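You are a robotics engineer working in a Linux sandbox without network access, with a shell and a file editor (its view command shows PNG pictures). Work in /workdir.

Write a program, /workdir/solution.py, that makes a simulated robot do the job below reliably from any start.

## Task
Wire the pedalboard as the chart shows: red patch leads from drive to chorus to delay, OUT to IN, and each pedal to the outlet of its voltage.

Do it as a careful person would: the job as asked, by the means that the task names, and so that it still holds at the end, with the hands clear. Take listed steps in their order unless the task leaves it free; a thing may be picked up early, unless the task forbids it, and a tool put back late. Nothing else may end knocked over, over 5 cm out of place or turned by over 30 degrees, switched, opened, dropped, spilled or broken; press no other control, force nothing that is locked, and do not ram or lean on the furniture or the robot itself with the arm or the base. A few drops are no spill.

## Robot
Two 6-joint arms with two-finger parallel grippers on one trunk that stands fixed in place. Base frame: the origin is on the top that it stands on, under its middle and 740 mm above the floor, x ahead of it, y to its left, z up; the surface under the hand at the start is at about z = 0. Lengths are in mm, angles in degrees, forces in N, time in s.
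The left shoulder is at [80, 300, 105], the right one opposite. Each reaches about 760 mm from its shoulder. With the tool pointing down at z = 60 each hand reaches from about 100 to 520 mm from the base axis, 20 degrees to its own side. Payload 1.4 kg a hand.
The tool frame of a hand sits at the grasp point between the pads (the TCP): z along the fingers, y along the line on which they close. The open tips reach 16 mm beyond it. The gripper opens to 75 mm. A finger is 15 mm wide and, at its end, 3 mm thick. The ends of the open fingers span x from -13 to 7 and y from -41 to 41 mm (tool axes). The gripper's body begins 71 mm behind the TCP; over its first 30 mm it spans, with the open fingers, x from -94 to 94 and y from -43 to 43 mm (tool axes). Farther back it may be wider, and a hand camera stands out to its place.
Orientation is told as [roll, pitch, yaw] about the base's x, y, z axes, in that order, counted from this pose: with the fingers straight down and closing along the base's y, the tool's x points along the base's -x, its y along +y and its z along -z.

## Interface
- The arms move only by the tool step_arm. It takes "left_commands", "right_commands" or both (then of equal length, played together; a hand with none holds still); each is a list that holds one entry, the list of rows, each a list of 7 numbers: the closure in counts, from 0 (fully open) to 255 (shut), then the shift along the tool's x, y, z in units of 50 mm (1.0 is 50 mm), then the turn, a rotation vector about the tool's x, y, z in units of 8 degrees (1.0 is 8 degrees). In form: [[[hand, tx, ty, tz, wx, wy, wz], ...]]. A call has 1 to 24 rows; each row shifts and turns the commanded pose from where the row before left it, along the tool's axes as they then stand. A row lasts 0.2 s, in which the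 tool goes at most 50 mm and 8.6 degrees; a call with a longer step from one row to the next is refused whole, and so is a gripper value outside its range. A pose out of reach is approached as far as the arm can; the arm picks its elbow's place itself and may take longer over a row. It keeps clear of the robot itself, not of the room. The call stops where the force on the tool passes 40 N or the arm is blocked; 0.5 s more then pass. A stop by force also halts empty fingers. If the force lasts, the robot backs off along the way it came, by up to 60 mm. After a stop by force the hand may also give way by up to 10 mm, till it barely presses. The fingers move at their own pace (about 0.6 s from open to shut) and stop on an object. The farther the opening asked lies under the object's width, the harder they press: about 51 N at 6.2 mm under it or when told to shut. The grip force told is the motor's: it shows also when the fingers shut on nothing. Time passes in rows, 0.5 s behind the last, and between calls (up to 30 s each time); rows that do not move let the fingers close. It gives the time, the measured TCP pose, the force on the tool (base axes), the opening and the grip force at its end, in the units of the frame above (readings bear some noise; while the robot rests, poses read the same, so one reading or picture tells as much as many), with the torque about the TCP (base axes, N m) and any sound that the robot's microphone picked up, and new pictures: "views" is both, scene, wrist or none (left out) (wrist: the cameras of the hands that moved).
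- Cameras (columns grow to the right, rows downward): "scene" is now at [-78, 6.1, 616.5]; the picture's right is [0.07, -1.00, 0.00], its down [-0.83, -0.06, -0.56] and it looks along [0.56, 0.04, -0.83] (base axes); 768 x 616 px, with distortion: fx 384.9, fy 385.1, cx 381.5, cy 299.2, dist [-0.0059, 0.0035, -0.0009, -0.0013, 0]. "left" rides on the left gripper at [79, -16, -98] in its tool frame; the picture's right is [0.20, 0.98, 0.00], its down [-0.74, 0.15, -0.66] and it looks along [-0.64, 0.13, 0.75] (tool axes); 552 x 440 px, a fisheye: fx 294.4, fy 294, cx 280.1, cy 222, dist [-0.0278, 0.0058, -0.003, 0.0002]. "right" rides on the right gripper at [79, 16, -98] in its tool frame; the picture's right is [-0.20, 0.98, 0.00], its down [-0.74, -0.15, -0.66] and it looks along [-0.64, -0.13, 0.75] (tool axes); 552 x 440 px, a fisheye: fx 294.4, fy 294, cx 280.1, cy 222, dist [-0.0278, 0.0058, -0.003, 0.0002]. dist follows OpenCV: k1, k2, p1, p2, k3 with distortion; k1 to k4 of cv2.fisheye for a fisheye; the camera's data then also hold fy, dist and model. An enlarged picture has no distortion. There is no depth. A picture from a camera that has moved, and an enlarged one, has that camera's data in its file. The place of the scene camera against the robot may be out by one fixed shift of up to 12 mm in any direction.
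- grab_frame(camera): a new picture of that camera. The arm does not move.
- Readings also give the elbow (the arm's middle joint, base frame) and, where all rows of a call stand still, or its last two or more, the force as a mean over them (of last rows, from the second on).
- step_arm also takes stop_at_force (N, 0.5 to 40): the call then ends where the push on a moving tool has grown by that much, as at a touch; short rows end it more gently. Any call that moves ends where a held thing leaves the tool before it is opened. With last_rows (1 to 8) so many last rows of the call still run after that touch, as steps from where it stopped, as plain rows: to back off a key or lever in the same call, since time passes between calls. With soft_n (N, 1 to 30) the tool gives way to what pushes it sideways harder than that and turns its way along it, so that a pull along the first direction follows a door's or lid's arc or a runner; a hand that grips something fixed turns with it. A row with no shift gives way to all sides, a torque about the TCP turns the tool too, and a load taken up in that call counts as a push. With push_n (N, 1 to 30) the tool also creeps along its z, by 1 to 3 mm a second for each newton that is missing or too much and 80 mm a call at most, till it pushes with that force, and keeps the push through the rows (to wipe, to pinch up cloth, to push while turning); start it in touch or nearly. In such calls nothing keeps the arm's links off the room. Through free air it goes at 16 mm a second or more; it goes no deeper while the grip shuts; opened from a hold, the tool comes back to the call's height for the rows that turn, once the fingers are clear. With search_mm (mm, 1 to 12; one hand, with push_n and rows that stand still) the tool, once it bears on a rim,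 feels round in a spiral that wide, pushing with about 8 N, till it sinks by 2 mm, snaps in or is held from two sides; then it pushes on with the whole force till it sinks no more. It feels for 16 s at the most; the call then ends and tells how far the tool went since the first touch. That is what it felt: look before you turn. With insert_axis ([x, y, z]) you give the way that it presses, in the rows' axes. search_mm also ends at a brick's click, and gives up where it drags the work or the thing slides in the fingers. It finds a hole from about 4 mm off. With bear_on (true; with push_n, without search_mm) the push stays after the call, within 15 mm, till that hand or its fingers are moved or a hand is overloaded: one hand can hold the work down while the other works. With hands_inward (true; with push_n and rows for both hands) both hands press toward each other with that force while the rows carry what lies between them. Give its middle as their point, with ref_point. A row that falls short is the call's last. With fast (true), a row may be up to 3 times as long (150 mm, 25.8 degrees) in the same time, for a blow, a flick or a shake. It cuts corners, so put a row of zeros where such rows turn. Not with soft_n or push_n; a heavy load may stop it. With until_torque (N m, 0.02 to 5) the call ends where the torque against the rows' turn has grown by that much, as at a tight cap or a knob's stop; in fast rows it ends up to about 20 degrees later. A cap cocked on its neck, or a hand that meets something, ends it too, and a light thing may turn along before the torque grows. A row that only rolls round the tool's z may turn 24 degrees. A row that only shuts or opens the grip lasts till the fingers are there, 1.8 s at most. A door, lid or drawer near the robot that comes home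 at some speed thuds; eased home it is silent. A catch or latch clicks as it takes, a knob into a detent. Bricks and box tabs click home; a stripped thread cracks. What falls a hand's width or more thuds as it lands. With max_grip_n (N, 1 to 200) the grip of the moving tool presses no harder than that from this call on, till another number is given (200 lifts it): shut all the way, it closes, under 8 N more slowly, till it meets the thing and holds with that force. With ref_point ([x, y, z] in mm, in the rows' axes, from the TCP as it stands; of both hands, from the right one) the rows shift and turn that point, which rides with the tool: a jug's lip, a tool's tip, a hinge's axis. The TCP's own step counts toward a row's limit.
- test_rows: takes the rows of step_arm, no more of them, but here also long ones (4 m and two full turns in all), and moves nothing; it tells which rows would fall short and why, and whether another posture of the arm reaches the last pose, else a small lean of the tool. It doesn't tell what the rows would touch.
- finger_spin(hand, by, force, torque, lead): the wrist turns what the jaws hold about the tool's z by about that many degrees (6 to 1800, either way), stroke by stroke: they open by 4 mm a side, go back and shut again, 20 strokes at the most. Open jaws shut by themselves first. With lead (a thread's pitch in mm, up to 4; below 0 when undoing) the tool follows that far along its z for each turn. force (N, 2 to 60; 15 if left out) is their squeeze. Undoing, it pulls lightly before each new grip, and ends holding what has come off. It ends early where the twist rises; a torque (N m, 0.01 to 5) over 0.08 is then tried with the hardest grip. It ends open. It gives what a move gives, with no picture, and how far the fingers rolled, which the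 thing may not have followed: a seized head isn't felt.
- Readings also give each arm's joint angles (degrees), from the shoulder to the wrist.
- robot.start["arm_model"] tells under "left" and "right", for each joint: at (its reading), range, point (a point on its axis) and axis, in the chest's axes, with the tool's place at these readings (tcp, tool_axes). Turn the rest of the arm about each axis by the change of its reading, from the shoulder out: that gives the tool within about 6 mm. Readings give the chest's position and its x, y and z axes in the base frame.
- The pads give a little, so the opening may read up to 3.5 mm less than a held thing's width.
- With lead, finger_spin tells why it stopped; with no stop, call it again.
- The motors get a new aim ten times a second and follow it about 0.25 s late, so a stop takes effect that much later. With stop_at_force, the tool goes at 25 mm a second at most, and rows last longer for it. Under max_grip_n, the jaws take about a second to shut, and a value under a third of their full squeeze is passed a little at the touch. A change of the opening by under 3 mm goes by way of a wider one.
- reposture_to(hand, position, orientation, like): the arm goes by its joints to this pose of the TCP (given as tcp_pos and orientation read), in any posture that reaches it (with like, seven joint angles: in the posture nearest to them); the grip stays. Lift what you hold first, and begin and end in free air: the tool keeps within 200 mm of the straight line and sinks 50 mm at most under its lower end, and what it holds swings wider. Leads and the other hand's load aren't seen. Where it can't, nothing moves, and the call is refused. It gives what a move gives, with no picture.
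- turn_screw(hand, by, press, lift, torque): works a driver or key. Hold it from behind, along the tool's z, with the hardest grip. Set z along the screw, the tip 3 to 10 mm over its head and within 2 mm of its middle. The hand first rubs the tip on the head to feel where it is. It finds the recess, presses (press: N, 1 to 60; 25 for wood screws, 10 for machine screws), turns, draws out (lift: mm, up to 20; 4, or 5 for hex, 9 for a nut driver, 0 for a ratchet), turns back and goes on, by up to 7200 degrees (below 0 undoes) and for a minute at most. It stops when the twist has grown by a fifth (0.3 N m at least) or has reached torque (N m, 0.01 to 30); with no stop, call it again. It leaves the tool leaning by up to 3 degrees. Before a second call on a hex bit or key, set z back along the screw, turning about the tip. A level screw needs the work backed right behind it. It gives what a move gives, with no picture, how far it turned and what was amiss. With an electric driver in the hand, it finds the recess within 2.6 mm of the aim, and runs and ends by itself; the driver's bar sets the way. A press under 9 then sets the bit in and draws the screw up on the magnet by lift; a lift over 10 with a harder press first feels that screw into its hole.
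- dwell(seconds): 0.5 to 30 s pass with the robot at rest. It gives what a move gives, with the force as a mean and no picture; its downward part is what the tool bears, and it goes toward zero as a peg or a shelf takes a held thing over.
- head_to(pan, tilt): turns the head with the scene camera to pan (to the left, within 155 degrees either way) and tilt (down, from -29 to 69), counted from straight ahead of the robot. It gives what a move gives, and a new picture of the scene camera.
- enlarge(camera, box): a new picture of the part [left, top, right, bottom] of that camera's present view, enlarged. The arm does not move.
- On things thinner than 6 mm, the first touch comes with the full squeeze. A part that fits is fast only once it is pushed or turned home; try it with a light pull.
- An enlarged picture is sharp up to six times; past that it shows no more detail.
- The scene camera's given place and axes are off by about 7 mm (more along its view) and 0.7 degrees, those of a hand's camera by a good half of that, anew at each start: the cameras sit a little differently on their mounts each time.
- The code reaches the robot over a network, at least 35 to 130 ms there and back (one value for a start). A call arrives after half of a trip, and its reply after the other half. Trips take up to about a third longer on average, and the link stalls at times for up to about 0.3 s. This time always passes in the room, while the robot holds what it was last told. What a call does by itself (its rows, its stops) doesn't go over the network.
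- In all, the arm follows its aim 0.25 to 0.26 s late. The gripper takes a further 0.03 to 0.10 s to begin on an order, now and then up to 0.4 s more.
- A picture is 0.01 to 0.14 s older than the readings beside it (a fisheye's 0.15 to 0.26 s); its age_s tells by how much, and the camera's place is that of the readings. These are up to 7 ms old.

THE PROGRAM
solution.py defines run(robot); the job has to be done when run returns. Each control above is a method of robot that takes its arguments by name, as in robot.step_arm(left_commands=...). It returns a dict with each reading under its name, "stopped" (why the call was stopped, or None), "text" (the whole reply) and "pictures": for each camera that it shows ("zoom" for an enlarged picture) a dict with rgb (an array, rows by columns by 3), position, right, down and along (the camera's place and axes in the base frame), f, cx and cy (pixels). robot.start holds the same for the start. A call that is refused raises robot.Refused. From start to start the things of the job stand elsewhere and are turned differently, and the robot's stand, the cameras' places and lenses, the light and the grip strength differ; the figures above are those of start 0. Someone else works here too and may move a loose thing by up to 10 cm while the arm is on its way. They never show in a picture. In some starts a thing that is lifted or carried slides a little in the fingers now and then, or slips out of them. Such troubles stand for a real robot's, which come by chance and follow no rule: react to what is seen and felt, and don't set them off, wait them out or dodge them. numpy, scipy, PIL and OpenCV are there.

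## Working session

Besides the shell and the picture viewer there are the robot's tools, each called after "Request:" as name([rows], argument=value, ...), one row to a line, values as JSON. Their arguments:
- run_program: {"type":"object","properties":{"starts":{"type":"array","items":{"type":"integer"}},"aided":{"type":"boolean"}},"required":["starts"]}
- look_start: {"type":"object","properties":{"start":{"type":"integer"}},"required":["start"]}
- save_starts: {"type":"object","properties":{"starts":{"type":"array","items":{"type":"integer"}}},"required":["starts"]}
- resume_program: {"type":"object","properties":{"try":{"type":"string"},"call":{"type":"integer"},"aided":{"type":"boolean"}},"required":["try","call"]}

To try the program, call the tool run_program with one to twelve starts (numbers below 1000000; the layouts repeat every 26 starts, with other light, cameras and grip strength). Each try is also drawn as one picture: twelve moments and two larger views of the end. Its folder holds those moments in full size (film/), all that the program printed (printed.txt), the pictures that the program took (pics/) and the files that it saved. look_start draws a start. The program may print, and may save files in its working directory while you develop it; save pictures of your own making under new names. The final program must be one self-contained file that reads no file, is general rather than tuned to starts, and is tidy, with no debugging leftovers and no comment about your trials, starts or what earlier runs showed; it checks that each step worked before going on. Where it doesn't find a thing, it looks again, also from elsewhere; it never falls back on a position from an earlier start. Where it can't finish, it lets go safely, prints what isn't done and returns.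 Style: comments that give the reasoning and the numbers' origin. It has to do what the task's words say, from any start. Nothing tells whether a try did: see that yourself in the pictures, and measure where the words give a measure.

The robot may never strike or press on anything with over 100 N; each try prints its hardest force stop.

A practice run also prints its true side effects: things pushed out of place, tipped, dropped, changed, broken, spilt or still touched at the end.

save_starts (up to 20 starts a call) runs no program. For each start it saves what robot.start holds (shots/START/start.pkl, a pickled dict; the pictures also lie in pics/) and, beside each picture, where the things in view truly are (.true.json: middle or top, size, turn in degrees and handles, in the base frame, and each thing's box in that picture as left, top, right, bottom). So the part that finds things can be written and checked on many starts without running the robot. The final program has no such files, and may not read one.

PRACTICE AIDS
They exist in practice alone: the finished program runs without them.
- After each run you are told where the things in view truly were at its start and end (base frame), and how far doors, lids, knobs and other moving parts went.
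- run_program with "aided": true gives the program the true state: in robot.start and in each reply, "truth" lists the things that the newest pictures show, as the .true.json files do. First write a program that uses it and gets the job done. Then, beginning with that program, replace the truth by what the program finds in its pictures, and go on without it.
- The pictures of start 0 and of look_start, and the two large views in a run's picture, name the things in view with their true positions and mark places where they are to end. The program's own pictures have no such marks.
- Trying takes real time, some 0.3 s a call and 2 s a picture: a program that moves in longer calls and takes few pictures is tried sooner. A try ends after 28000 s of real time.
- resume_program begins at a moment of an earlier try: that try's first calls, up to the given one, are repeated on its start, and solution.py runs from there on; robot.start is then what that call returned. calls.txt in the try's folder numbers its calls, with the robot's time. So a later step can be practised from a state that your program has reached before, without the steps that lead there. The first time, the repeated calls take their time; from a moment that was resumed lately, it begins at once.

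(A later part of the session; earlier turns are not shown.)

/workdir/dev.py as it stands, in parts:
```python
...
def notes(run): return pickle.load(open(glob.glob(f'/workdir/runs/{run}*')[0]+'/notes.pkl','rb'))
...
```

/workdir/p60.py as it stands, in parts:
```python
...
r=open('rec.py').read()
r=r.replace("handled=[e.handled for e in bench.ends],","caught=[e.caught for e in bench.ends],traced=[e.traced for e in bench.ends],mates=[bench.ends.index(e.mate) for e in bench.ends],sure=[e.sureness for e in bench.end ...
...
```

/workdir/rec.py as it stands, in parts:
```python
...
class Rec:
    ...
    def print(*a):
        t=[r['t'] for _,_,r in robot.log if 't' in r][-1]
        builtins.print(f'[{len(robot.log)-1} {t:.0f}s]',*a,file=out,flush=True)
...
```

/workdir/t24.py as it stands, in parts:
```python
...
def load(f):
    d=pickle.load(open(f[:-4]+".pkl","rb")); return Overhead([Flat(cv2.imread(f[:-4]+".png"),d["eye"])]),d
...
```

```bash
cd /workdir && cat > t56.py <<'EOF'
from dev import *
import re
rows=[]
for d in sorted(glob.glob('runs/032*')+glob.glob('runs/033*')+sum([glob.glob(f'runs/{r}*') for r in sys.argv[1:]],[])):
    nts=pickle.load(open(d+'/notes.pkl','rb')); L=open(d+'/out.txt').read().split('\n')
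    idx=[i for i,l in enumerate(L) if 'STEP' in l]+[len(L)]
    for a,b in zip(idx,idx[1:]):
        seg=L[a:b]; n=int(seg[0][1:].split()[0]); what=seg[0].split()[3]
        dn=[re.findall(r'-?\d+\.?\d*',l.split('down')[1]) for l in seg if 'down -1' in l]
        if what in('plug','carry','hoist'):
            f=[k for w,i,k in nts if w=='fit' and i>=n][0]
            R=f['tool'][0].T@f['guess'][0]; ask=abs(np.degrees(np.arcsin(R[1,0])))
            bad=any('holds' in l or 'more than' in l for l in seg)
            if ask>12: print(d[-3:],n,what,f['kind'],'askew',[x[3] for x in dn],'BAD' if bad else '')
            else: rows.append((f['kind'],float(dn[0][3]) if dn else np.nan,bad))
        elif what in('tow','loop') and dn: print('   tow',d[-3:],n,dn[0][3],dn[0][-1],[l.split('pinch')[1] for l in seg if 'pinch' in l])
for k in('patch','power'): print(k,np.sort([r[1] for r in rows if r[0]==k]),[r[1] for r in rows if r[0]==k and r[2]])
EOF
python t56.py
```

```text
186 44 plug power askew ['7.3', '5.8'] BAD
   tow 186 166 1. 3.9 [' 3.1 10.2']
   tow 186 193 1.2 7.2 [' 3.0 11.4']
   tow 186 552 1.8 7. [' 3.0 11.0']
190 302 carry patch askew ['0.8'] 
190 333 plug patch askew ['1.3'] 
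   tow 190 596 4.3 5.7 [' 3.2 10.0']
190 630 hoist power askew ['2.3'] 
   tow 190 746 -1.7 3.4 [' 3.1 10.4']
182 301 carry patch askew ['3.9'] 
   tow 182 381 1.4 3.2 [' 2.6 51.3']
   tow 182 554 8.3 6.8 [' 1.8 3.2']
   tow 182 568 5.1 2.8 [' 1.1 0.0']
   tow 182 582 1.4 5.1 [' 3.2 10.2']
183 440 plug power askew ['3.2'] 
184 113 hoist power askew ['7.9', '7.4'] BAD
184 142 hoist power askew ['7.4', '6.5'] BAD
   tow 185 40 1.7 1.9 [' 2.9 11.5']
185 420 plug power askew ['7.8', '4.'] 
187 116 hoist power askew ['5.5'] BAD
187 221 hoist power askew ['7.1', '2.2'] 
   tow 187 671 0.2 3. [' 3.0 12.4']
   tow 188 252 2.8 8.6 [' 2.6 55.1']
188 427 plug power askew ['7.', '7.3'] BAD
   tow 192 285 -0.1 1.7 [' 4.2 19.6']
192 309 plug patch askew ['2.3'] 
   tow 192 366 -0. 4.4 [' 3.9 14.6']
192 442 plug power askew ['3.7'] 
   tow 192 691 4.9 5.4 [' 1.8 50.9']
   tow 192 712 0. 4.2 [' 1.8 50.5']
   tow 193 463 9.8 7.2 [' 1.6 0.0']
193 527 plug power askew ['6.6', '5.4'] BAD
193 708 hoist power askew ['7.3', '7.'] BAD
   tow 193 732 -0.2 3.1 [' 1.9 0.1']
   tow 193 746 0.6 2.5 [' 2.0 0.1']
   tow 193 760 0.7 2.5 [' 1.6 0.1']
   tow 193 774 -0.3 2.1 [' 1.7 0.0']
   tow 193 788 3.6 2. [' 1.4 0.1']
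   tow 193 802 -0.8 2.1 [' 3.0 10.9']
   tow 197 174 -0.9 3.3 [' 2.9 11.2']
197 413 plug power askew ['1.9'] 
201 443 plug power askew ['8.3', '6.2'] BAD
201 470 plug power askew ['2.1'] 
   tow 201 709 1.7 4.1 [' 3.0 10.0']
patch [-0.3  0.3  0.5  0.5  0.7  0.8  0.9  0.9  1.   1.   1.   1.   1.   1.   1.1  1.1  1.1  1.2  1.2  1.2  1.2  1.2  1.2  1.2  1.2  1.3  1.3  1.3  1.3  1.4  1.4  1.4  1.4  1.4  1.4  1.4  1.5  1.5  1.6  1.6  1.7  2.1  2.2
  2.2  2.7  4.2  5.5  nan] []
power [0.2 0.2 0.3 0.3 0.4 0.6 0.7 0.7 0.8 0.9 1.  1.  1.1 1.1 1.2 1.2 1.2 1.3 1.4 1.4 1.5 1.5 1.5 1.5 1.5 1.6 1.6 1.6 1.7 1.7 1.7 1.7 1.7 1.7 1.7 1.7 1.8 1.8 1.8 1.8 1.9 1.9 1.9 1.9 1.9 2.  2.  2.1 2.1 2.1 2.1 2.1 2.1 2.1
 2.2 2.2 2.3 2.3 2.3 2.3 2.4 2.4 2.4 2.4 2.4 2.5 2.5 2.6 2.7 2.8 3.  3.  3.2 3.2 3.4 3.5 3.9 4.1 5.  6.6 6.8] []
```

```bash
cd /workdir && wc -l src/*.py && cat mk.sh && cat e.py && cat src/10_view.py
```

```text
   132 src/10_view.py
   167 src/20_board.py
   292 src/30_arm.py
   148 src/40_plug.py
   305 src/50_table.py
   221 src/60_bench.py
   398 src/70_hand.py
   293 src/80_plan.py
   333 src/90_job.py
  2289 total
cd /workdir; cat src/*.py e.py rec.py > solution.py; python -m pyflakes solution.py 2>/dev/null | grep -v "note\|redefinition"; python -c "compile(open('solution.py').read(),'s','exec')"
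STEPS=50
import itertools

import cv2
import numpy as np
from scipy.optimize import least_squares
from scipy.spatial.transform import Rotation

X, Y, Z = np.eye(3)


def unit(v):
    return v / (np.linalg.norm(v, axis=-1, keepdims=True) + 1e-12)


def turn(rotvec_deg):
    return Rotation.from_rotvec(np.array(rotvec_deg, float), degrees=True).as_matrix()


def about(axis, degrees):
    return turn(np.multiply.outer(degrees, axis))


def turn_of(R):
    return Rotation.from_matrix(R).as_rotvec(degrees=True)


class Pose:
    """A rigid placement, or a stack of them: R holds the axes as columns, p the origin."""

    def __init__(self, R=np.eye(3), p=np.zeros(3)):
        self.R, self.p = np.array(R, float), np.array(p, float)

    def __matmul__(self, other):
        return Pose(self.R @ other.R, (self.R @ other.p[..., None])[..., 0] + self.p)

    def __call__(self, points):
        return np.asarray(points, float) @ self.R.T + self.p

    def inv(self):
        return Pose(self.R.T, -self.R.T @ self.p)

    def nudged(self, d):
        """Shifted by d[:3] mm and turned about its own origin by d[3:] degrees (outer axes)."""
        return Pose(turn(d[3:]) @ self.R, self.p + d[:3])

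    def shifted(self, d):
        return Pose(self.R, self.p + d)

    def minus(self, other):
        return np.r_[self.p - other.p, turn_of(self.R @ other.R.T)]


class View:
    """A picture with its lens, and the camera's pose: as told by the robot, and as believed."""

    def __init__(self, pic):
        self.rgb = np.asarray(pic["rgb"], np.float32)
        self.f, self.fy = pic["f"], pic.get("fy", pic["f"])
        self.cx, self.cy = pic["cx"], pic["cy"]
        self.dist, self.fisheye = pic.get("dist"), pic.get("model") == "fisheye"
        axes = np.array([pic["right"], pic["down"], pic["along"]]).T
        self.told = Pose(Rotation.from_matrix(axes).as_matrix(), pic["position"])
        self.pose = self.told

    def lens(self, c):
        """Pixels of points given in the camera's axes."""
        x, y, z, d = c[..., 0], c[..., 1], c[..., 2], self.dist
        if self.fisheye:
            r = np.hypot(x, y) + 1e-9
            t = np.arctan2(r, z)
            t2 = t * t
            k = t * (1 + t2 * (d[0] + t2 * (d[1] + t2 * (d[2] + t2 * d[3])))) / r
            x, y = x * k, y * k
        else:
            z = np.maximum(z, 1e-3)
            x, y = x / z, y / z
            if d is not None:
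                r2 = x * x + y * y
                k = 1 + r2 * (d[0] + r2 * (d[1] + r2 * d[4]))
                x, y = (x * k + 2 * d[2] * x * y + d[3] * (r2 + 2 * x * x),
                        y * k + 2 * d[3] * x * y + d[2] * (r2 + 2 * y * y))
        return np.stack([self.f * x + self.cx, self.fy * y + self.cy], -1)

    def pixels(self, points, pose=None):
        return self.lens((pose or self.pose).inv()(points))

    def inside(self, px, margin=0):
        h, w = self.rgb.shape[:2]
        u, v = px[..., 0], px[..., 1]
        ok = (u >= margin) & (u <= w - 1 - margin) & (v >= margin) & (v <= h - 1 - margin)
        if self.fisheye:                          # the corners beyond the image circle are black
            ok &= np.hypot(u - self.cx, v - self.cy) < 0.97 * self.f - margin
        return ok

    def sample(self, points, image=None):
        """The picture's values at a 2-D grid of points; NaN where it doesn't reach."""
        px = self.pixels(points).astype(np.float32)
        out = cv2.remap(self.rgb if image is None else image, px[..., 0], px[..., 1], cv2.INTER_LINEAR)
        out[~self.inside(px)] = np.nan
        return out


def enlarged(robot, camera, view, centre, size):
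    """A new, enlarged picture of the pixels around `centre` in a camera's view, with that view's pose."""
    full = np.array(view.rgb.shape[1::-1])
    size = np.minimum(size, full)
    corner = np.clip(centre - size / 2, 0, full - size)
    zoom = View(robot.enlarge(camera=camera, box=[int(v) for v in (*corner, *(corner + size))])["pictures"]["zoom"])
    zoom.pose = view.pose
    return zoom


def grid(centre, a, b, half_a, half_b, step):
    """Points of a flat patch: columns run along a, rows along b."""
    u = np.arange(-round(half_a / step), round(half_a / step) + 1) * step
    v = np.arange(-round(half_b / step), round(half_b / step) + 1) * step
    return np.asarray(centre, float) + u[None, :, None] * a + v[:, None, None] * b


def peak(score):
    """Highest value of a 2-D map, and its place (column, row) from the middle, between pixels."""
    r, c = np.unravel_index(np.argmax(score), score.shape)
    h, w = score.shape
    if not (0 < r < h - 1 and 0 < c < w - 1):
        return -1.0, np.zeros(2)

    def vertex(a, b, c_):
        return 0.5 * (a - c_) / min(a - 2 * b + c_, -1e-9)
    return score[r, c], np.array([c - (w - 1) / 2 + vertex(*score[r, c - 1:c + 2]),
                                  r - (h - 1) / 2 + vertex(*score[r - 1:r + 2, c])])
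```

```bash
cd /workdir && cat src/20_board.py src/30_arm.py
```

```text
# ---------------------------------------------------------------------------------------------
# The pedalboard. All work is planned in its frame: the origin is on the table under the middle
# of the boxes' front plane, x runs into the sockets, y to the left, z up. The sizes are the
# product's, measured in enlarged pictures against its overall length of 502 mm.
# ---------------------------------------------------------------------------------------------
DECK = 25.0                                       # top of the board under the boxes
BOARD = (-13, -253, 0), (140, 253, DECK + 3)      # its corners, with the cheeks at its ends
WALL = -605.0                                     # y of the wall on its right
SOCKET_Z = 39.0
#         name      middle y  half width  depth  top   socket pitch
BOXES = {"drive": (187.0, 47.0, 114.0, 63.0, 30.0),
         "chorus": (69.0, 47.0, 114.0, 63.0, 30.0),
         "delay": (-49.0, 47.0, 114.0, 63.0, 30.0),
         "supply": (-177.0, 56.0, 80.0, 63.0, 36.0)}
PEDALS = ("drive", "chorus", "delay")
IN, POWER, OUT = 0, 1, 2                          # a pedal's sockets from left to right
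SOCKETS = {(name, k): np.array([0.0, y + (1 - k) * pitch, SOCKET_Z])
           for name, (y, _, _, _, pitch) in BOXES.items() for k in range(3)}
MOUTH = np.array([0.0, 0.2, 0.45])                # a socket's axis, against where its dark disc shows
STEP = 0.25                                       # mm per pixel of a rectified patch


def colour_maps(rgb):
    """How yellow, blue and green each pixel is (0 to 1), whatever the light's cast."""
    r, g, b = np.moveaxis(rgb + 4, -1, 0)
    top = rgb.max(-1)
    yellow = np.clip((0.34 - b / r) / 0.1, 0, 1) * (g > 0.5 * r) * (g < 1.1 * r) * (top > 50)
    blue = np.clip((b / r - 1.35) / 0.3, 0, 1) * (b > g) * (top > 50)
    green = np.clip((g / np.maximum(r, b) - 1.15) / 0.15, 0, 1) * (top > 40)
    return np.stack([yellow, blue, green]).astype(np.float32)


def colour_model():
    """Points on the pedals and just around them, the colour map (index) to read at each, and a
    weight: above zero where that colour should show, below zero where it should not."""
    model = []
    for kind, name in enumerate(PEDALS):
        y, half, depth, top, _ = BOXES[name]
        for dy in np.linspace(2 - half, half - 2, 9):
            for x, z, w in ((0, DECK + 2, 1), (0, DECK + 7, 1), (0, DECK - 2, -1), (0, DECK - 7, -1),
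                            (0, top - 17, 1), (22, top, 0.5), (depth - 5, top, 0.5), (depth + 5, top, -0.5)):
                model.append((x, y + dy, z, kind, w))
        for side in (-1, 1):
            for z in (DECK + 2, DECK + 5, DECK + 8):
                model += [(0, y + side * (half + dy), z, kind, -np.sign(dy)) for dy in (-6, -2, 2, 6)]
    model = np.array(model)
    return model[:, :3], model[:, 3].astype(int), model[:, 4] / model[:, 4].clip(0).sum()


def find_board(view):
    """The board's frame in the frame of the view's pose, to about 10 mm: the place on the table
    where a yellow, a blue and a green box stand side by side. None if there is none. The search
    ends with the arms' reach, short of where the chart shows the same three colours."""
    step, best = 4.0, (0.5, None)
    for yaw in range(-30, 31, 6):
        axes = turn(yaw * Z)
        plane = grid([420, 0, BOXES["drive"][3]], axes[:, 1], axes[:, 0], 640, 200, step)
        maps = colour_maps(np.nan_to_num(view.sample(plane)))
        fits = []
        for name, colour in zip(PEDALS, maps):    # a box of that colour, with less of it all round
            y, half, depth = np.array(BOXES[name][:3]) / step
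            inner = cv2.blur(colour, (int(2 * half), int(depth)))
            outer = cv2.blur(colour, (int(2 * half) + 10, int(depth) + 10))
            fits.append(np.roll(2 * inner - outer, (-round(depth / 2 - 4), -round(y)), (0, 1)).clip(0))
        score = np.prod(fits, 0) ** (1 / 3)
        at = np.unravel_index(score.argmax(), score.shape)
        if score[at] > best[0]:
            best = score[at], Pose(axes, plane[at] * [1, 1, 0])
    return best[1]


def coarse_register(view, sigma):
    """Move the camera's pose till the coloured boxes fall on their colours (a cross-entropy
    search). Returns the share of the model's points that then agree."""
    maps = np.stack([cv2.GaussianBlur(m, (0, 0), 1.2) for m in colour_maps(view.rgb)])
    points, kinds, weight = colour_model()
    rng, sigma = np.random.default_rng(0), np.array(sigma, float)
    mean, cov = np.zeros(6), np.diag(sigma ** 2)
    for _ in range(18):
        d = rng.multivariate_normal(mean, cov, 500)
        px = view.lens((points - (view.pose.p + d[:, None, :3])) @ (turn(d[:, 3:]) @ view.pose.R))
        ok = view.inside(px)
        u, v = np.moveaxis(np.rint(px * ok[..., None]).astype(int), -1, 0)
        agree = (maps[kinds, v, u] * ok) @ weight
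        best = d[np.argsort(0.004 * ((d / sigma) ** 2).sum(1) - agree)[:50]]
        mean, cov = best.mean(0), 1.3 * np.cov(best.T) + np.diag((0.02 * sigma) ** 2)
    view.pose = view.pose.nudged(mean)
    return agree.max()


def hole_template():
    """A socket as it looks from the front: a dark disc of about 6.5 mm in a bright face."""
    r = np.linalg.norm(grid(np.zeros(3), Y, Z, 6.5, 6.5, STEP), axis=-1)
    return cv2.GaussianBlur((r > 3.2).astype(np.float32), (0, 0), 0.4 / STEP)


class Mark:
    """A flat patch of the board with a known look, which a camera can find again."""

    def __init__(self, centre, a, b, look, socket=None):
        self.centre, self.a, self.b, self.look, self.socket = np.array(centre, float), a, b, look, socket

    def find(self, view, reach, image):
        """Where the patch shows in the picture (pixel), looking up to reach mm around."""
        h, w = self.look.shape
        patch = view.sample(grid(self.centre, self.a, self.b, (w // 2) * STEP + reach,
                                 (h // 2) * STEP + reach, STEP), image)
        if np.isnan(patch).mean() > 0.25:
            return None
        patch[np.isnan(patch)] = np.nanmedian(patch)
        value, shift = peak(cv2.matchTemplate(patch, self.look, cv2.TM_CCOEFF_NORMED))
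        if value < 0.8:
            return None
        return view.pixels(self.centre + STEP * (shift[0] * self.a + shift[1] * self.b))


HOLES = [Mark(p - 0.5 * X, Y, Z, hole_template(), key) for key, p in SOCKETS.items()]   # rims stand proud


def tones(view):
    """One grey picture for holes and one for print. Holes are dark in the strongest colour
    channel; the print is white or black, which stands out best in red on every box."""
    return np.ascontiguousarray(view.rgb.max(-1)), np.ascontiguousarray(view.rgb[..., 0])


def register(views, marks, sigma, reaches=(6, 2.5)):
    """Refine the common pose of pictures from one camera place by the marks that they show.
    The believed pose counts as a weak measurement. Returns the marks found, and their pixels."""
    start, found = views[0].pose, []
    images = [tones(v) for v in views]
    d = np.zeros(6)
    for reach in reaches:
        found = [(v, m, px) for v, (holes, ink) in zip(views, images) for m in marks
                 for px in [m.find(v, reach, holes if m.socket else ink)] if px is not None]
        if len(found) < 3:
            break

        def misses(d_):                           # in mm at the mark's distance
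            pose = start.nudged(d_)
            return np.array([(v.pixels(m.centre, pose) - px) * np.linalg.norm(m.centre - pose.p) / v.f
                             for v, m, px in found])
        for scale in (5, 1.5):                    # marks are good to about 0.2 mm
            d = least_squares(lambda d_: np.r_[misses(d_).ravel() / 0.2, d_ / sigma], d,
                              loss="cauchy", f_scale=scale).x
        found = [f for f, miss in zip(found, misses(d)) if np.linalg.norm(miss) < 0.9]
        for v in views:
            v.pose = start.nudged(d)
    return found


def print_marks(views):
    """The printed labels as the scene camera shows them now, to be found by the hand cameras.
    They stay in sight when the sockets are filled."""
    spots = []
    for (name, _), p in SOCKETS.items():
        spots.append(((0, p[1], SOCKET_Z + 17.5), Y, Z, 13, 5.5))
        spots.append(((11.0, p[1], BOXES[name][3]), Y, X, 13, 7))
    marks = []
    for centre, a, b, half_a, half_b in spots:
        for view in views:
            look = view.sample(grid(centre, a, b, half_a, half_b, STEP), tones(view)[1])
            if not np.isnan(look).any():
                marks.append(Mark(centre, a, b, cv2.GaussianBlur(look, (0, 0), 0.55 / STEP)))
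                break
    return marks


# ---------------------------------------------------------------------------------------------
# The arms
# ---------------------------------------------------------------------------------------------
JOINTS = [0, 1, 3, 4, 5, 6]                       # the third of the seven readings is no joint
UPRIGHT = np.array([0, 0, 0, 0, 90, 0.0])
DOWN = np.diag([-1.0, 1.0, -1.0])                 # the tool's axes at orientation [0, 0, 0]
OPEN = 75.0
STIFFNESS = np.array([80, 80, 80, 10, 10, 10.0])  # N m per radian: read torque against the joints' lag
# Balls round the fingers, the gripper and its camera (x, y, z in tool axes, radius). With the
# shapes in Arm.room they are fitted to what test_rows tells of the robot's body, to within 10 mm.
PLINTH = 91.0                                     # the robot's foot reaches this far ahead
HULL = np.array([(0, 0, -31, 39), (-47, 0, -88, 65), (85, 0, -99, 22.0)])


class Setback(Exception):
    """A step didn't work. The hand lets go safely, and the job goes on from a fresh look."""


def tool_pose(p, yaw=0.0, pitch=0.0, roll=0.0):
    """The tool heading along yaw, its fingers pitched that way, and rolled about that heading."""
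    return Pose(about(Z, yaw) @ about(X, roll) @ about(Y, -pitch) @ DOWN, p)


class Chain:
    """An arm's kinematics from robot.start["arm_model"], in the base frame: a swing about the
    upright, three pitch joints, and a wrist whose last two axes meet."""

    def __init__(self, start, side):
        model, chest = start["arm_model"][side], np.array(start["chest position"])
        self.rest, self.limits = np.array(model["at"])[JOINTS], np.array(model["range"])[JOINTS]
        self.points, self.axes = np.array(model["point"])[JOINTS] + chest, unit(np.array(model["axis"])[JOINTS])
        self.tool = Pose(np.array(model["tool_axes"]).T, model["tcp"] + chest)
        # Stretched upright, the arm lies in one plane with all axes along the base's. That rids
        # the model of its rounding, so that the closed solution below is exact.
        tool, axes, points = self.frames(UPRIGHT)
        points[:, 1] = tool.p[1] = points[0, 1]
        self.rest, self.axes, self.points, self.tool = UPRIGHT, np.round(axes), points, Pose(np.round(tool.R), tool.p)
        wrist = np.r_[points[5, :2], points[4, 2]]
        self.wrist = self.tool.inv()(wrist)
        self.links = np.diff([*points[:4], wrist], axis=0) @ [1, 0, 1j]          # as complex numbers in that plane
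        self.limits[2, 0] = np.angle(self.links[2] / self.links[1], deg=True) + 10      # never quite straight

    def frames(self, q):
        """The tool's pose, and each joint's axis and a point on it."""
        R, t, axes, points = np.eye(3), np.zeros(3), [], []
        for axis, point, step in zip(self.axes, self.points, turn(self.axes * (q - self.rest)[:, None])):
            axes.append(R @ axis)
            points.append(R @ point + t)
            t, R = t + R @ (point - step @ point), R @ step
        return Pose(R, t) @ self.tool, np.array(axes), np.array(points)

    def pose(self, q):
        return self.frames(q)[0]

    def solve(self, goal):
        """Joint angles for a pose, or for a stack of poses. Too far off, the arm points that way."""
        foot, upper, fore, hand = self.links
        x, y, z = np.moveaxis(goal.R @ self.wrist + goal.p - self.points[0], -1, 0)
        swing = np.arctan2(y, x)
        R = about(Z, -np.degrees(swing)) @ goal.R @ self.tool.R.T
        pitch = np.arctan2(R[..., 0, 2], R[..., 2, 2]) % (2 * np.pi)
        span = np.hypot(x, y) + 1j * z - foot - hand * np.exp(-1j * pitch)
        bend = (abs(span) ** 2 - abs(upper) ** 2 - abs(fore) ** 2) / (2 * abs(upper * fore))
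        elbow = np.arccos(np.clip(bend, -1, 1)) + np.angle(fore / upper)
        shoulder = np.angle((upper + fore * np.exp(-1j * elbow)) / span)
        q = np.stack([swing, shoulder, elbow, pitch - shoulder - elbow, -np.arcsin(R[..., 1, 2].clip(-1, 1)),
                      np.arctan2(R[..., 1, 0], R[..., 1, 1])], -1)
        return UPRIGHT + np.degrees(q) * self.axes.sum(1)

    def elbow(self, q):
        swing, shoulder = np.moveaxis(((q - UPRIGHT) * self.axes.sum(1))[..., :2], -1, 0)
        out = (self.links[0] + self.links[1] * np.exp(-1j * np.radians(shoulder)))[..., None]
        return self.points[0] + out.real * about(Z, swing)[..., 0] + out.imag * Z

    def slack(self, q):
        """Degrees left to the nearest joint limit."""
        return np.minimum(q - self.limits[:, 0], self.limits[:, 1] - q).min(-1)


class Arm:
    """One arm, moved in the board's frame.

    The readings are those of the motors, so the true pose is modelled as the read joints plus an
    offset each, on a base that stands a little off; every sight of the board refines both.
    Friction lets each joint rest up to `lag` degrees behind its command, so commands lead by
    that much in the direction of travel."""

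    def __init__(self, robot, side):
        self.robot, self.side, self.base, self.other = robot, side, Pose(), None
        self.chain = Chain(robot.start, side)
        self.lag = np.array([0.35, 0.82, 0.87, 0.6, 0.58, 0.5])        # both refined by every free move
        self.bias = np.array([0, -0.25, -0.08, -0.1, 0, 0])
        self.errors = np.zeros(9)                 # six joint offsets, then the base's shift
        self.sights = []
        self.opening, self.holding, self.parked, self.adrift = OPEN, False, False, False
        self.take(robot.start)
        self.restart()
        self.lens = View(robot.start["pictures"][side])
        self.mount = self.read.inv() @ self.lens.told

    def restart(self):
        self.command, self.aim = self.read, self.q
        self.lead = self.load = self.trim = np.zeros(6)

    def take(self, reply):
        """Note a reply's readings. Joints come from the pose, which is told more finely."""
        get = lambda name: np.array(reply[f"{self.side}_{name}"], float)
        self.read = Pose(Rotation.from_euler("xyz", get("orientation"), degrees=True).as_matrix() @ DOWN,
                         get("tcp_pos"))
        self.q = self.chain.solve(self.read)
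        self.gap, self.squeeze = float(get("finger_gap")), float(get("finger_force"))
        self.force = self.base.R @ get("force")
        self.reply = reply

    def pose_at(self, q, errors=None):
        errors = self.errors if errors is None else errors
        return self.base @ self.chain.pose(q + errors[:6]).shifted(errors[6:])

    @property
    def pose(self):
        return self.pose_at(self.q)

    def joints_for(self, pose):
        """The readings at which the tool truly has this pose."""
        return self.chain.solve((self.base.inv() @ pose).shifted(-self.errors[6:])) - self.errors[:6]

    def room(self, pose):
        """How far the hand is from the head's post, the shoulders and the plinth."""
        tool = self.base.inv() @ pose
        x, y, z = np.moveaxis(HULL[:, :3] @ np.swapaxes(tool.R, -1, -2) + tool.p[..., None, :], -1, 0)
        shoulder = np.hypot(np.hypot(x - 76, np.abs(y) - 300), np.maximum(z - 104, 0))
        return (np.min([np.hypot(x, y) - 21, shoulder - 56, np.maximum(x - PLINTH, z - 62)], 0) - HULL[:, 3]).min(-1)

    def slack(self, pose):
        """Degrees left to the nearest joint limit. Room to the robot's body counts in the same way,
        and so does that between the wall and the elbow, which is 40 mm thick round its axis."""
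        q = self.joints_for(pose)
        wall = self.base(self.chain.elbow(q))[..., 1] - 40 - WALL
        return np.min([self.chain.slack(q), self.room(pose) / 2 + 6, wall / 2], 0)

    def clears(self, tools):
        """Does the robot find no fault with going through these poses, from above the first?"""
        goals = [self.command] + [self.chain.pose(self.joints_for(tool)) for tool in (tools[0].shifted(50 * Z), *tools)]
        steps = [a.inv() @ b for a, b in zip(goals, goals[1:])]
        rows = [[0, *map(float, step.p / 50), *map(float, turn_of(step.R) / 8)] for step in steps]
        text = self.robot.test_rows(**{self.side + "_commands": [rows]})["text"]
        if "fall short" in text: print("   test", text)
        return "robot's body" not in text

    def learn(self, camera):
        """Refit the errors to all true camera poses seen so far (each good to 1 mm, 0.4 degrees)."""
        self.sights.append((self.q, self.base.inv() @ camera))
        self.refit()

    def refit(self):
        prior = np.array([1, 1, 1, 2, 2, 3, 12, 12, 3.0])

        def misses(errors):
            return np.concatenate([(self.pose_at(q, errors) @ self.mount).minus(self.base @ seen)
                                   / [1, 1, 1, 0.4, 0.4, 0.4] for q, seen in self.sights] + [errors / prior])
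        self.errors = least_squares(misses, self.errors, loss="soft_l1", max_nfev=8).x

    def rows_to(self, goal):
        """Rows that take the command to a base-frame pose, within a row's 50 mm and 8.6 degrees."""
        step = self.command.inv() @ goal
        spin = turn_of(step.R)
        n = int(max(1, np.ceil(np.linalg.norm(step.p) / 49), np.ceil(np.linalg.norm(spin) / 8.5)))
        self.command = goal
        return [[self.closure(), *(turn(spin * k / n).T @ step.p / n / 50), *(spin / n / 8)] for k in range(n)]

    def closure(self):
        return round(255 * (1 - self.opening / OPEN))

    def still(self, n):
        return [[self.closure(), 0, 0, 0, 0, 0, 0]] * n

    def play(self, rows):
        """Run rows, 24 to a call. Returns why the arm stopped early, or None."""
        self.heard = ""
        for k in range(0, len(rows), 24):
            part = [[float(x) for x in row] for row in rows[k:k + 24]]
            reply = self.robot.step_arm(**{self.side + "_commands": [part]})
            self.take(reply)
            self.heard += str(reply.get("heard", ""))
            if reply["stopped"]:
                for arm in (self, self.other):    # a stop leaves both commands about where the arms are
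                    arm.take(reply)
                    arm.restart()
                self.adrift = True
                return reply["stopped"]
            if "out of reach" in reply["text"]:
                print("   short:", [l for l in reply["text"].split("\n") if "out of reach" in l])
                self.reset_command()
                return "out of reach"
        return None

    def reset_command(self):
        """Rows add up, so a stop or a row that fell short leaves the command off by an unknown
        amount, which grows with the way travelled. Set it anew, to where the arm is."""
        position, orientation, joints = (self.reply[f"{self.side}_{name}"]
                                         for name in ("tcp_pos", "orientation", "joint angles"))
        self.restart()
        try:
            self.take(self.robot.reposture_to(hand=self.side, position=position, orientation=orientation, like=joints))
            self.adrift = False
        except self.robot.Refused as e:
            print("   refused", e)
            self.adrift = True

    def give(self, q, force, point):
        """How far (degrees) the soft joints give when the tool pushes with `force` at `point`."""
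        pose, axes, points = self.chain.frames(q)
        return np.degrees(np.cross(axes, pose(point) - points) @ (self.base.R.T @ force) / 1000 / STIFFNESS)

    def way_through(self, goals, speed):
        """Joint angles along straight lines through poses, `speed` mm apart."""
        path = [self.aim]
        if np.linalg.norm(goals[-1].p - self.pose_at(self.aim).p) > 50:
            self.trim = np.zeros(6)
        least = min(14, self.room(self.pose_at(self.aim)), self.room(goals[-1])) - 1

        def kept_off(pose):                       # the way bends round the robot's body, which is behind it
            return next((p for p in (pose.shifted(d * X) for d in range(0, 150, 3)) if self.room(p) > least), pose)

        for goal in map(kept_off, goals):
            q0, p0 = path[-1], self.pose_at(path[-1]).p
            q1 = self.joints_for(goal)
            if self.chain.slack(q1) < 0:
                raise Setback(f"the {self.side} arm can't reach")
            n = int(max(1, np.ceil(np.linalg.norm(goal.p - p0) / speed), np.ceil(np.abs(q1 - q0).max() / 7)))
            for t in np.arange(1, n + 1) / n:     # turning as the joints would keeps within their limits
                blend = q0 + t * (q1 - q0)
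                q = self.joints_for(kept_off(Pose(self.pose_at(blend).R, p0 + t * (goal.p - p0))))
                path.append(blend if self.chain.slack(q) < 1 else q)
        return path[1:]

    def rows_along(self, way, push=None):
        """push: a force and its point (tool axes) that the tool is to exert at the end."""
        path = [self.aim, *way]
        load = np.zeros(6) if push is None else self.give(path[-1], *push)
        path += [path[-1]] * int(np.abs(load - self.load).max() / 4 + 2 - len(path))
        rows = []
        for before, q, part in zip(path, path[1:], np.linspace(self.load, load, len(path))[1:]):
            self.lead = np.where(np.abs(q - before) > 0.04, np.sign(q - before), self.lead)
            command = np.clip(q + part + self.lead * self.lag + self.bias + self.trim, *(self.chain.limits + [0.7, -0.7]).T)
            rows += self.rows_to(self.chain.pose(command))
        self.aim, self.load, self.parked = path[-1], load, False
        return rows

    def move(self, *goals, speed=35.0, rest=1, free=True):
        """Go through poses and rest for some rows. Where a free move ends tells of the friction."""
        first = self.q
        stopped = self.play(self.rows_along(self.way_through(goals, speed)) + self.still(rest))
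        if free and rest and not stopped:
            miss = ((self.aim - first) * self.lead > 0.5) * np.clip(self.aim - self.q, -0.3, 0.3)
            self.lag += 0.15 * miss * self.lead
            self.bias += 0.25 * miss
        return stopped

    def creep(self, goal, speed=12.0):
        """A short move that starts from where the joints have really come to rest. The friction is
        the same a few millimetres on, so this ends much nearer its goal than a long move does."""
        lag = self.chain.solve(self.command) - self.q - self.load
        self.aim, self.trim = self.q, np.clip(lag - self.lead * self.lag - self.bias, -1.5, 1.5)
        return self.move(goal, speed=speed, free=False)

    def grip(self, opening):
        self.opening = opening
        self.play(self.still(2))

    def park(self):
        """Up and back over the arm's own base, where it hides nothing from the scene camera."""
        if not self.parked:
            out = 1 if self.side == "left" else -1
            self.move(self.base @ tool_pose([310, 330 * out, 260], 7 * out, 35), speed=48, rest=0)
            self.parked = True
        if self.adrift:
            self.reset_command()

    def view(self):
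        """The hand camera's picture, with the pose that the arm's model gives it."""
        view = View(self.robot.grab_frame(camera=self.side)["pictures"][self.side])
        view.pose = self.pose @ self.mount
        return view

    def zoom(self, points):
        """An enlarged picture of these points, with the pose that the arm's model gives it."""
        self.lens.pose = self.pose @ self.mount
        px = self.lens.pixels(points)
        return enlarged(self.robot, self.side, self.lens, (px.min(0) + px.max(0)) / 2, max(110, np.ptp(px, axis=0).max() + 50))
```

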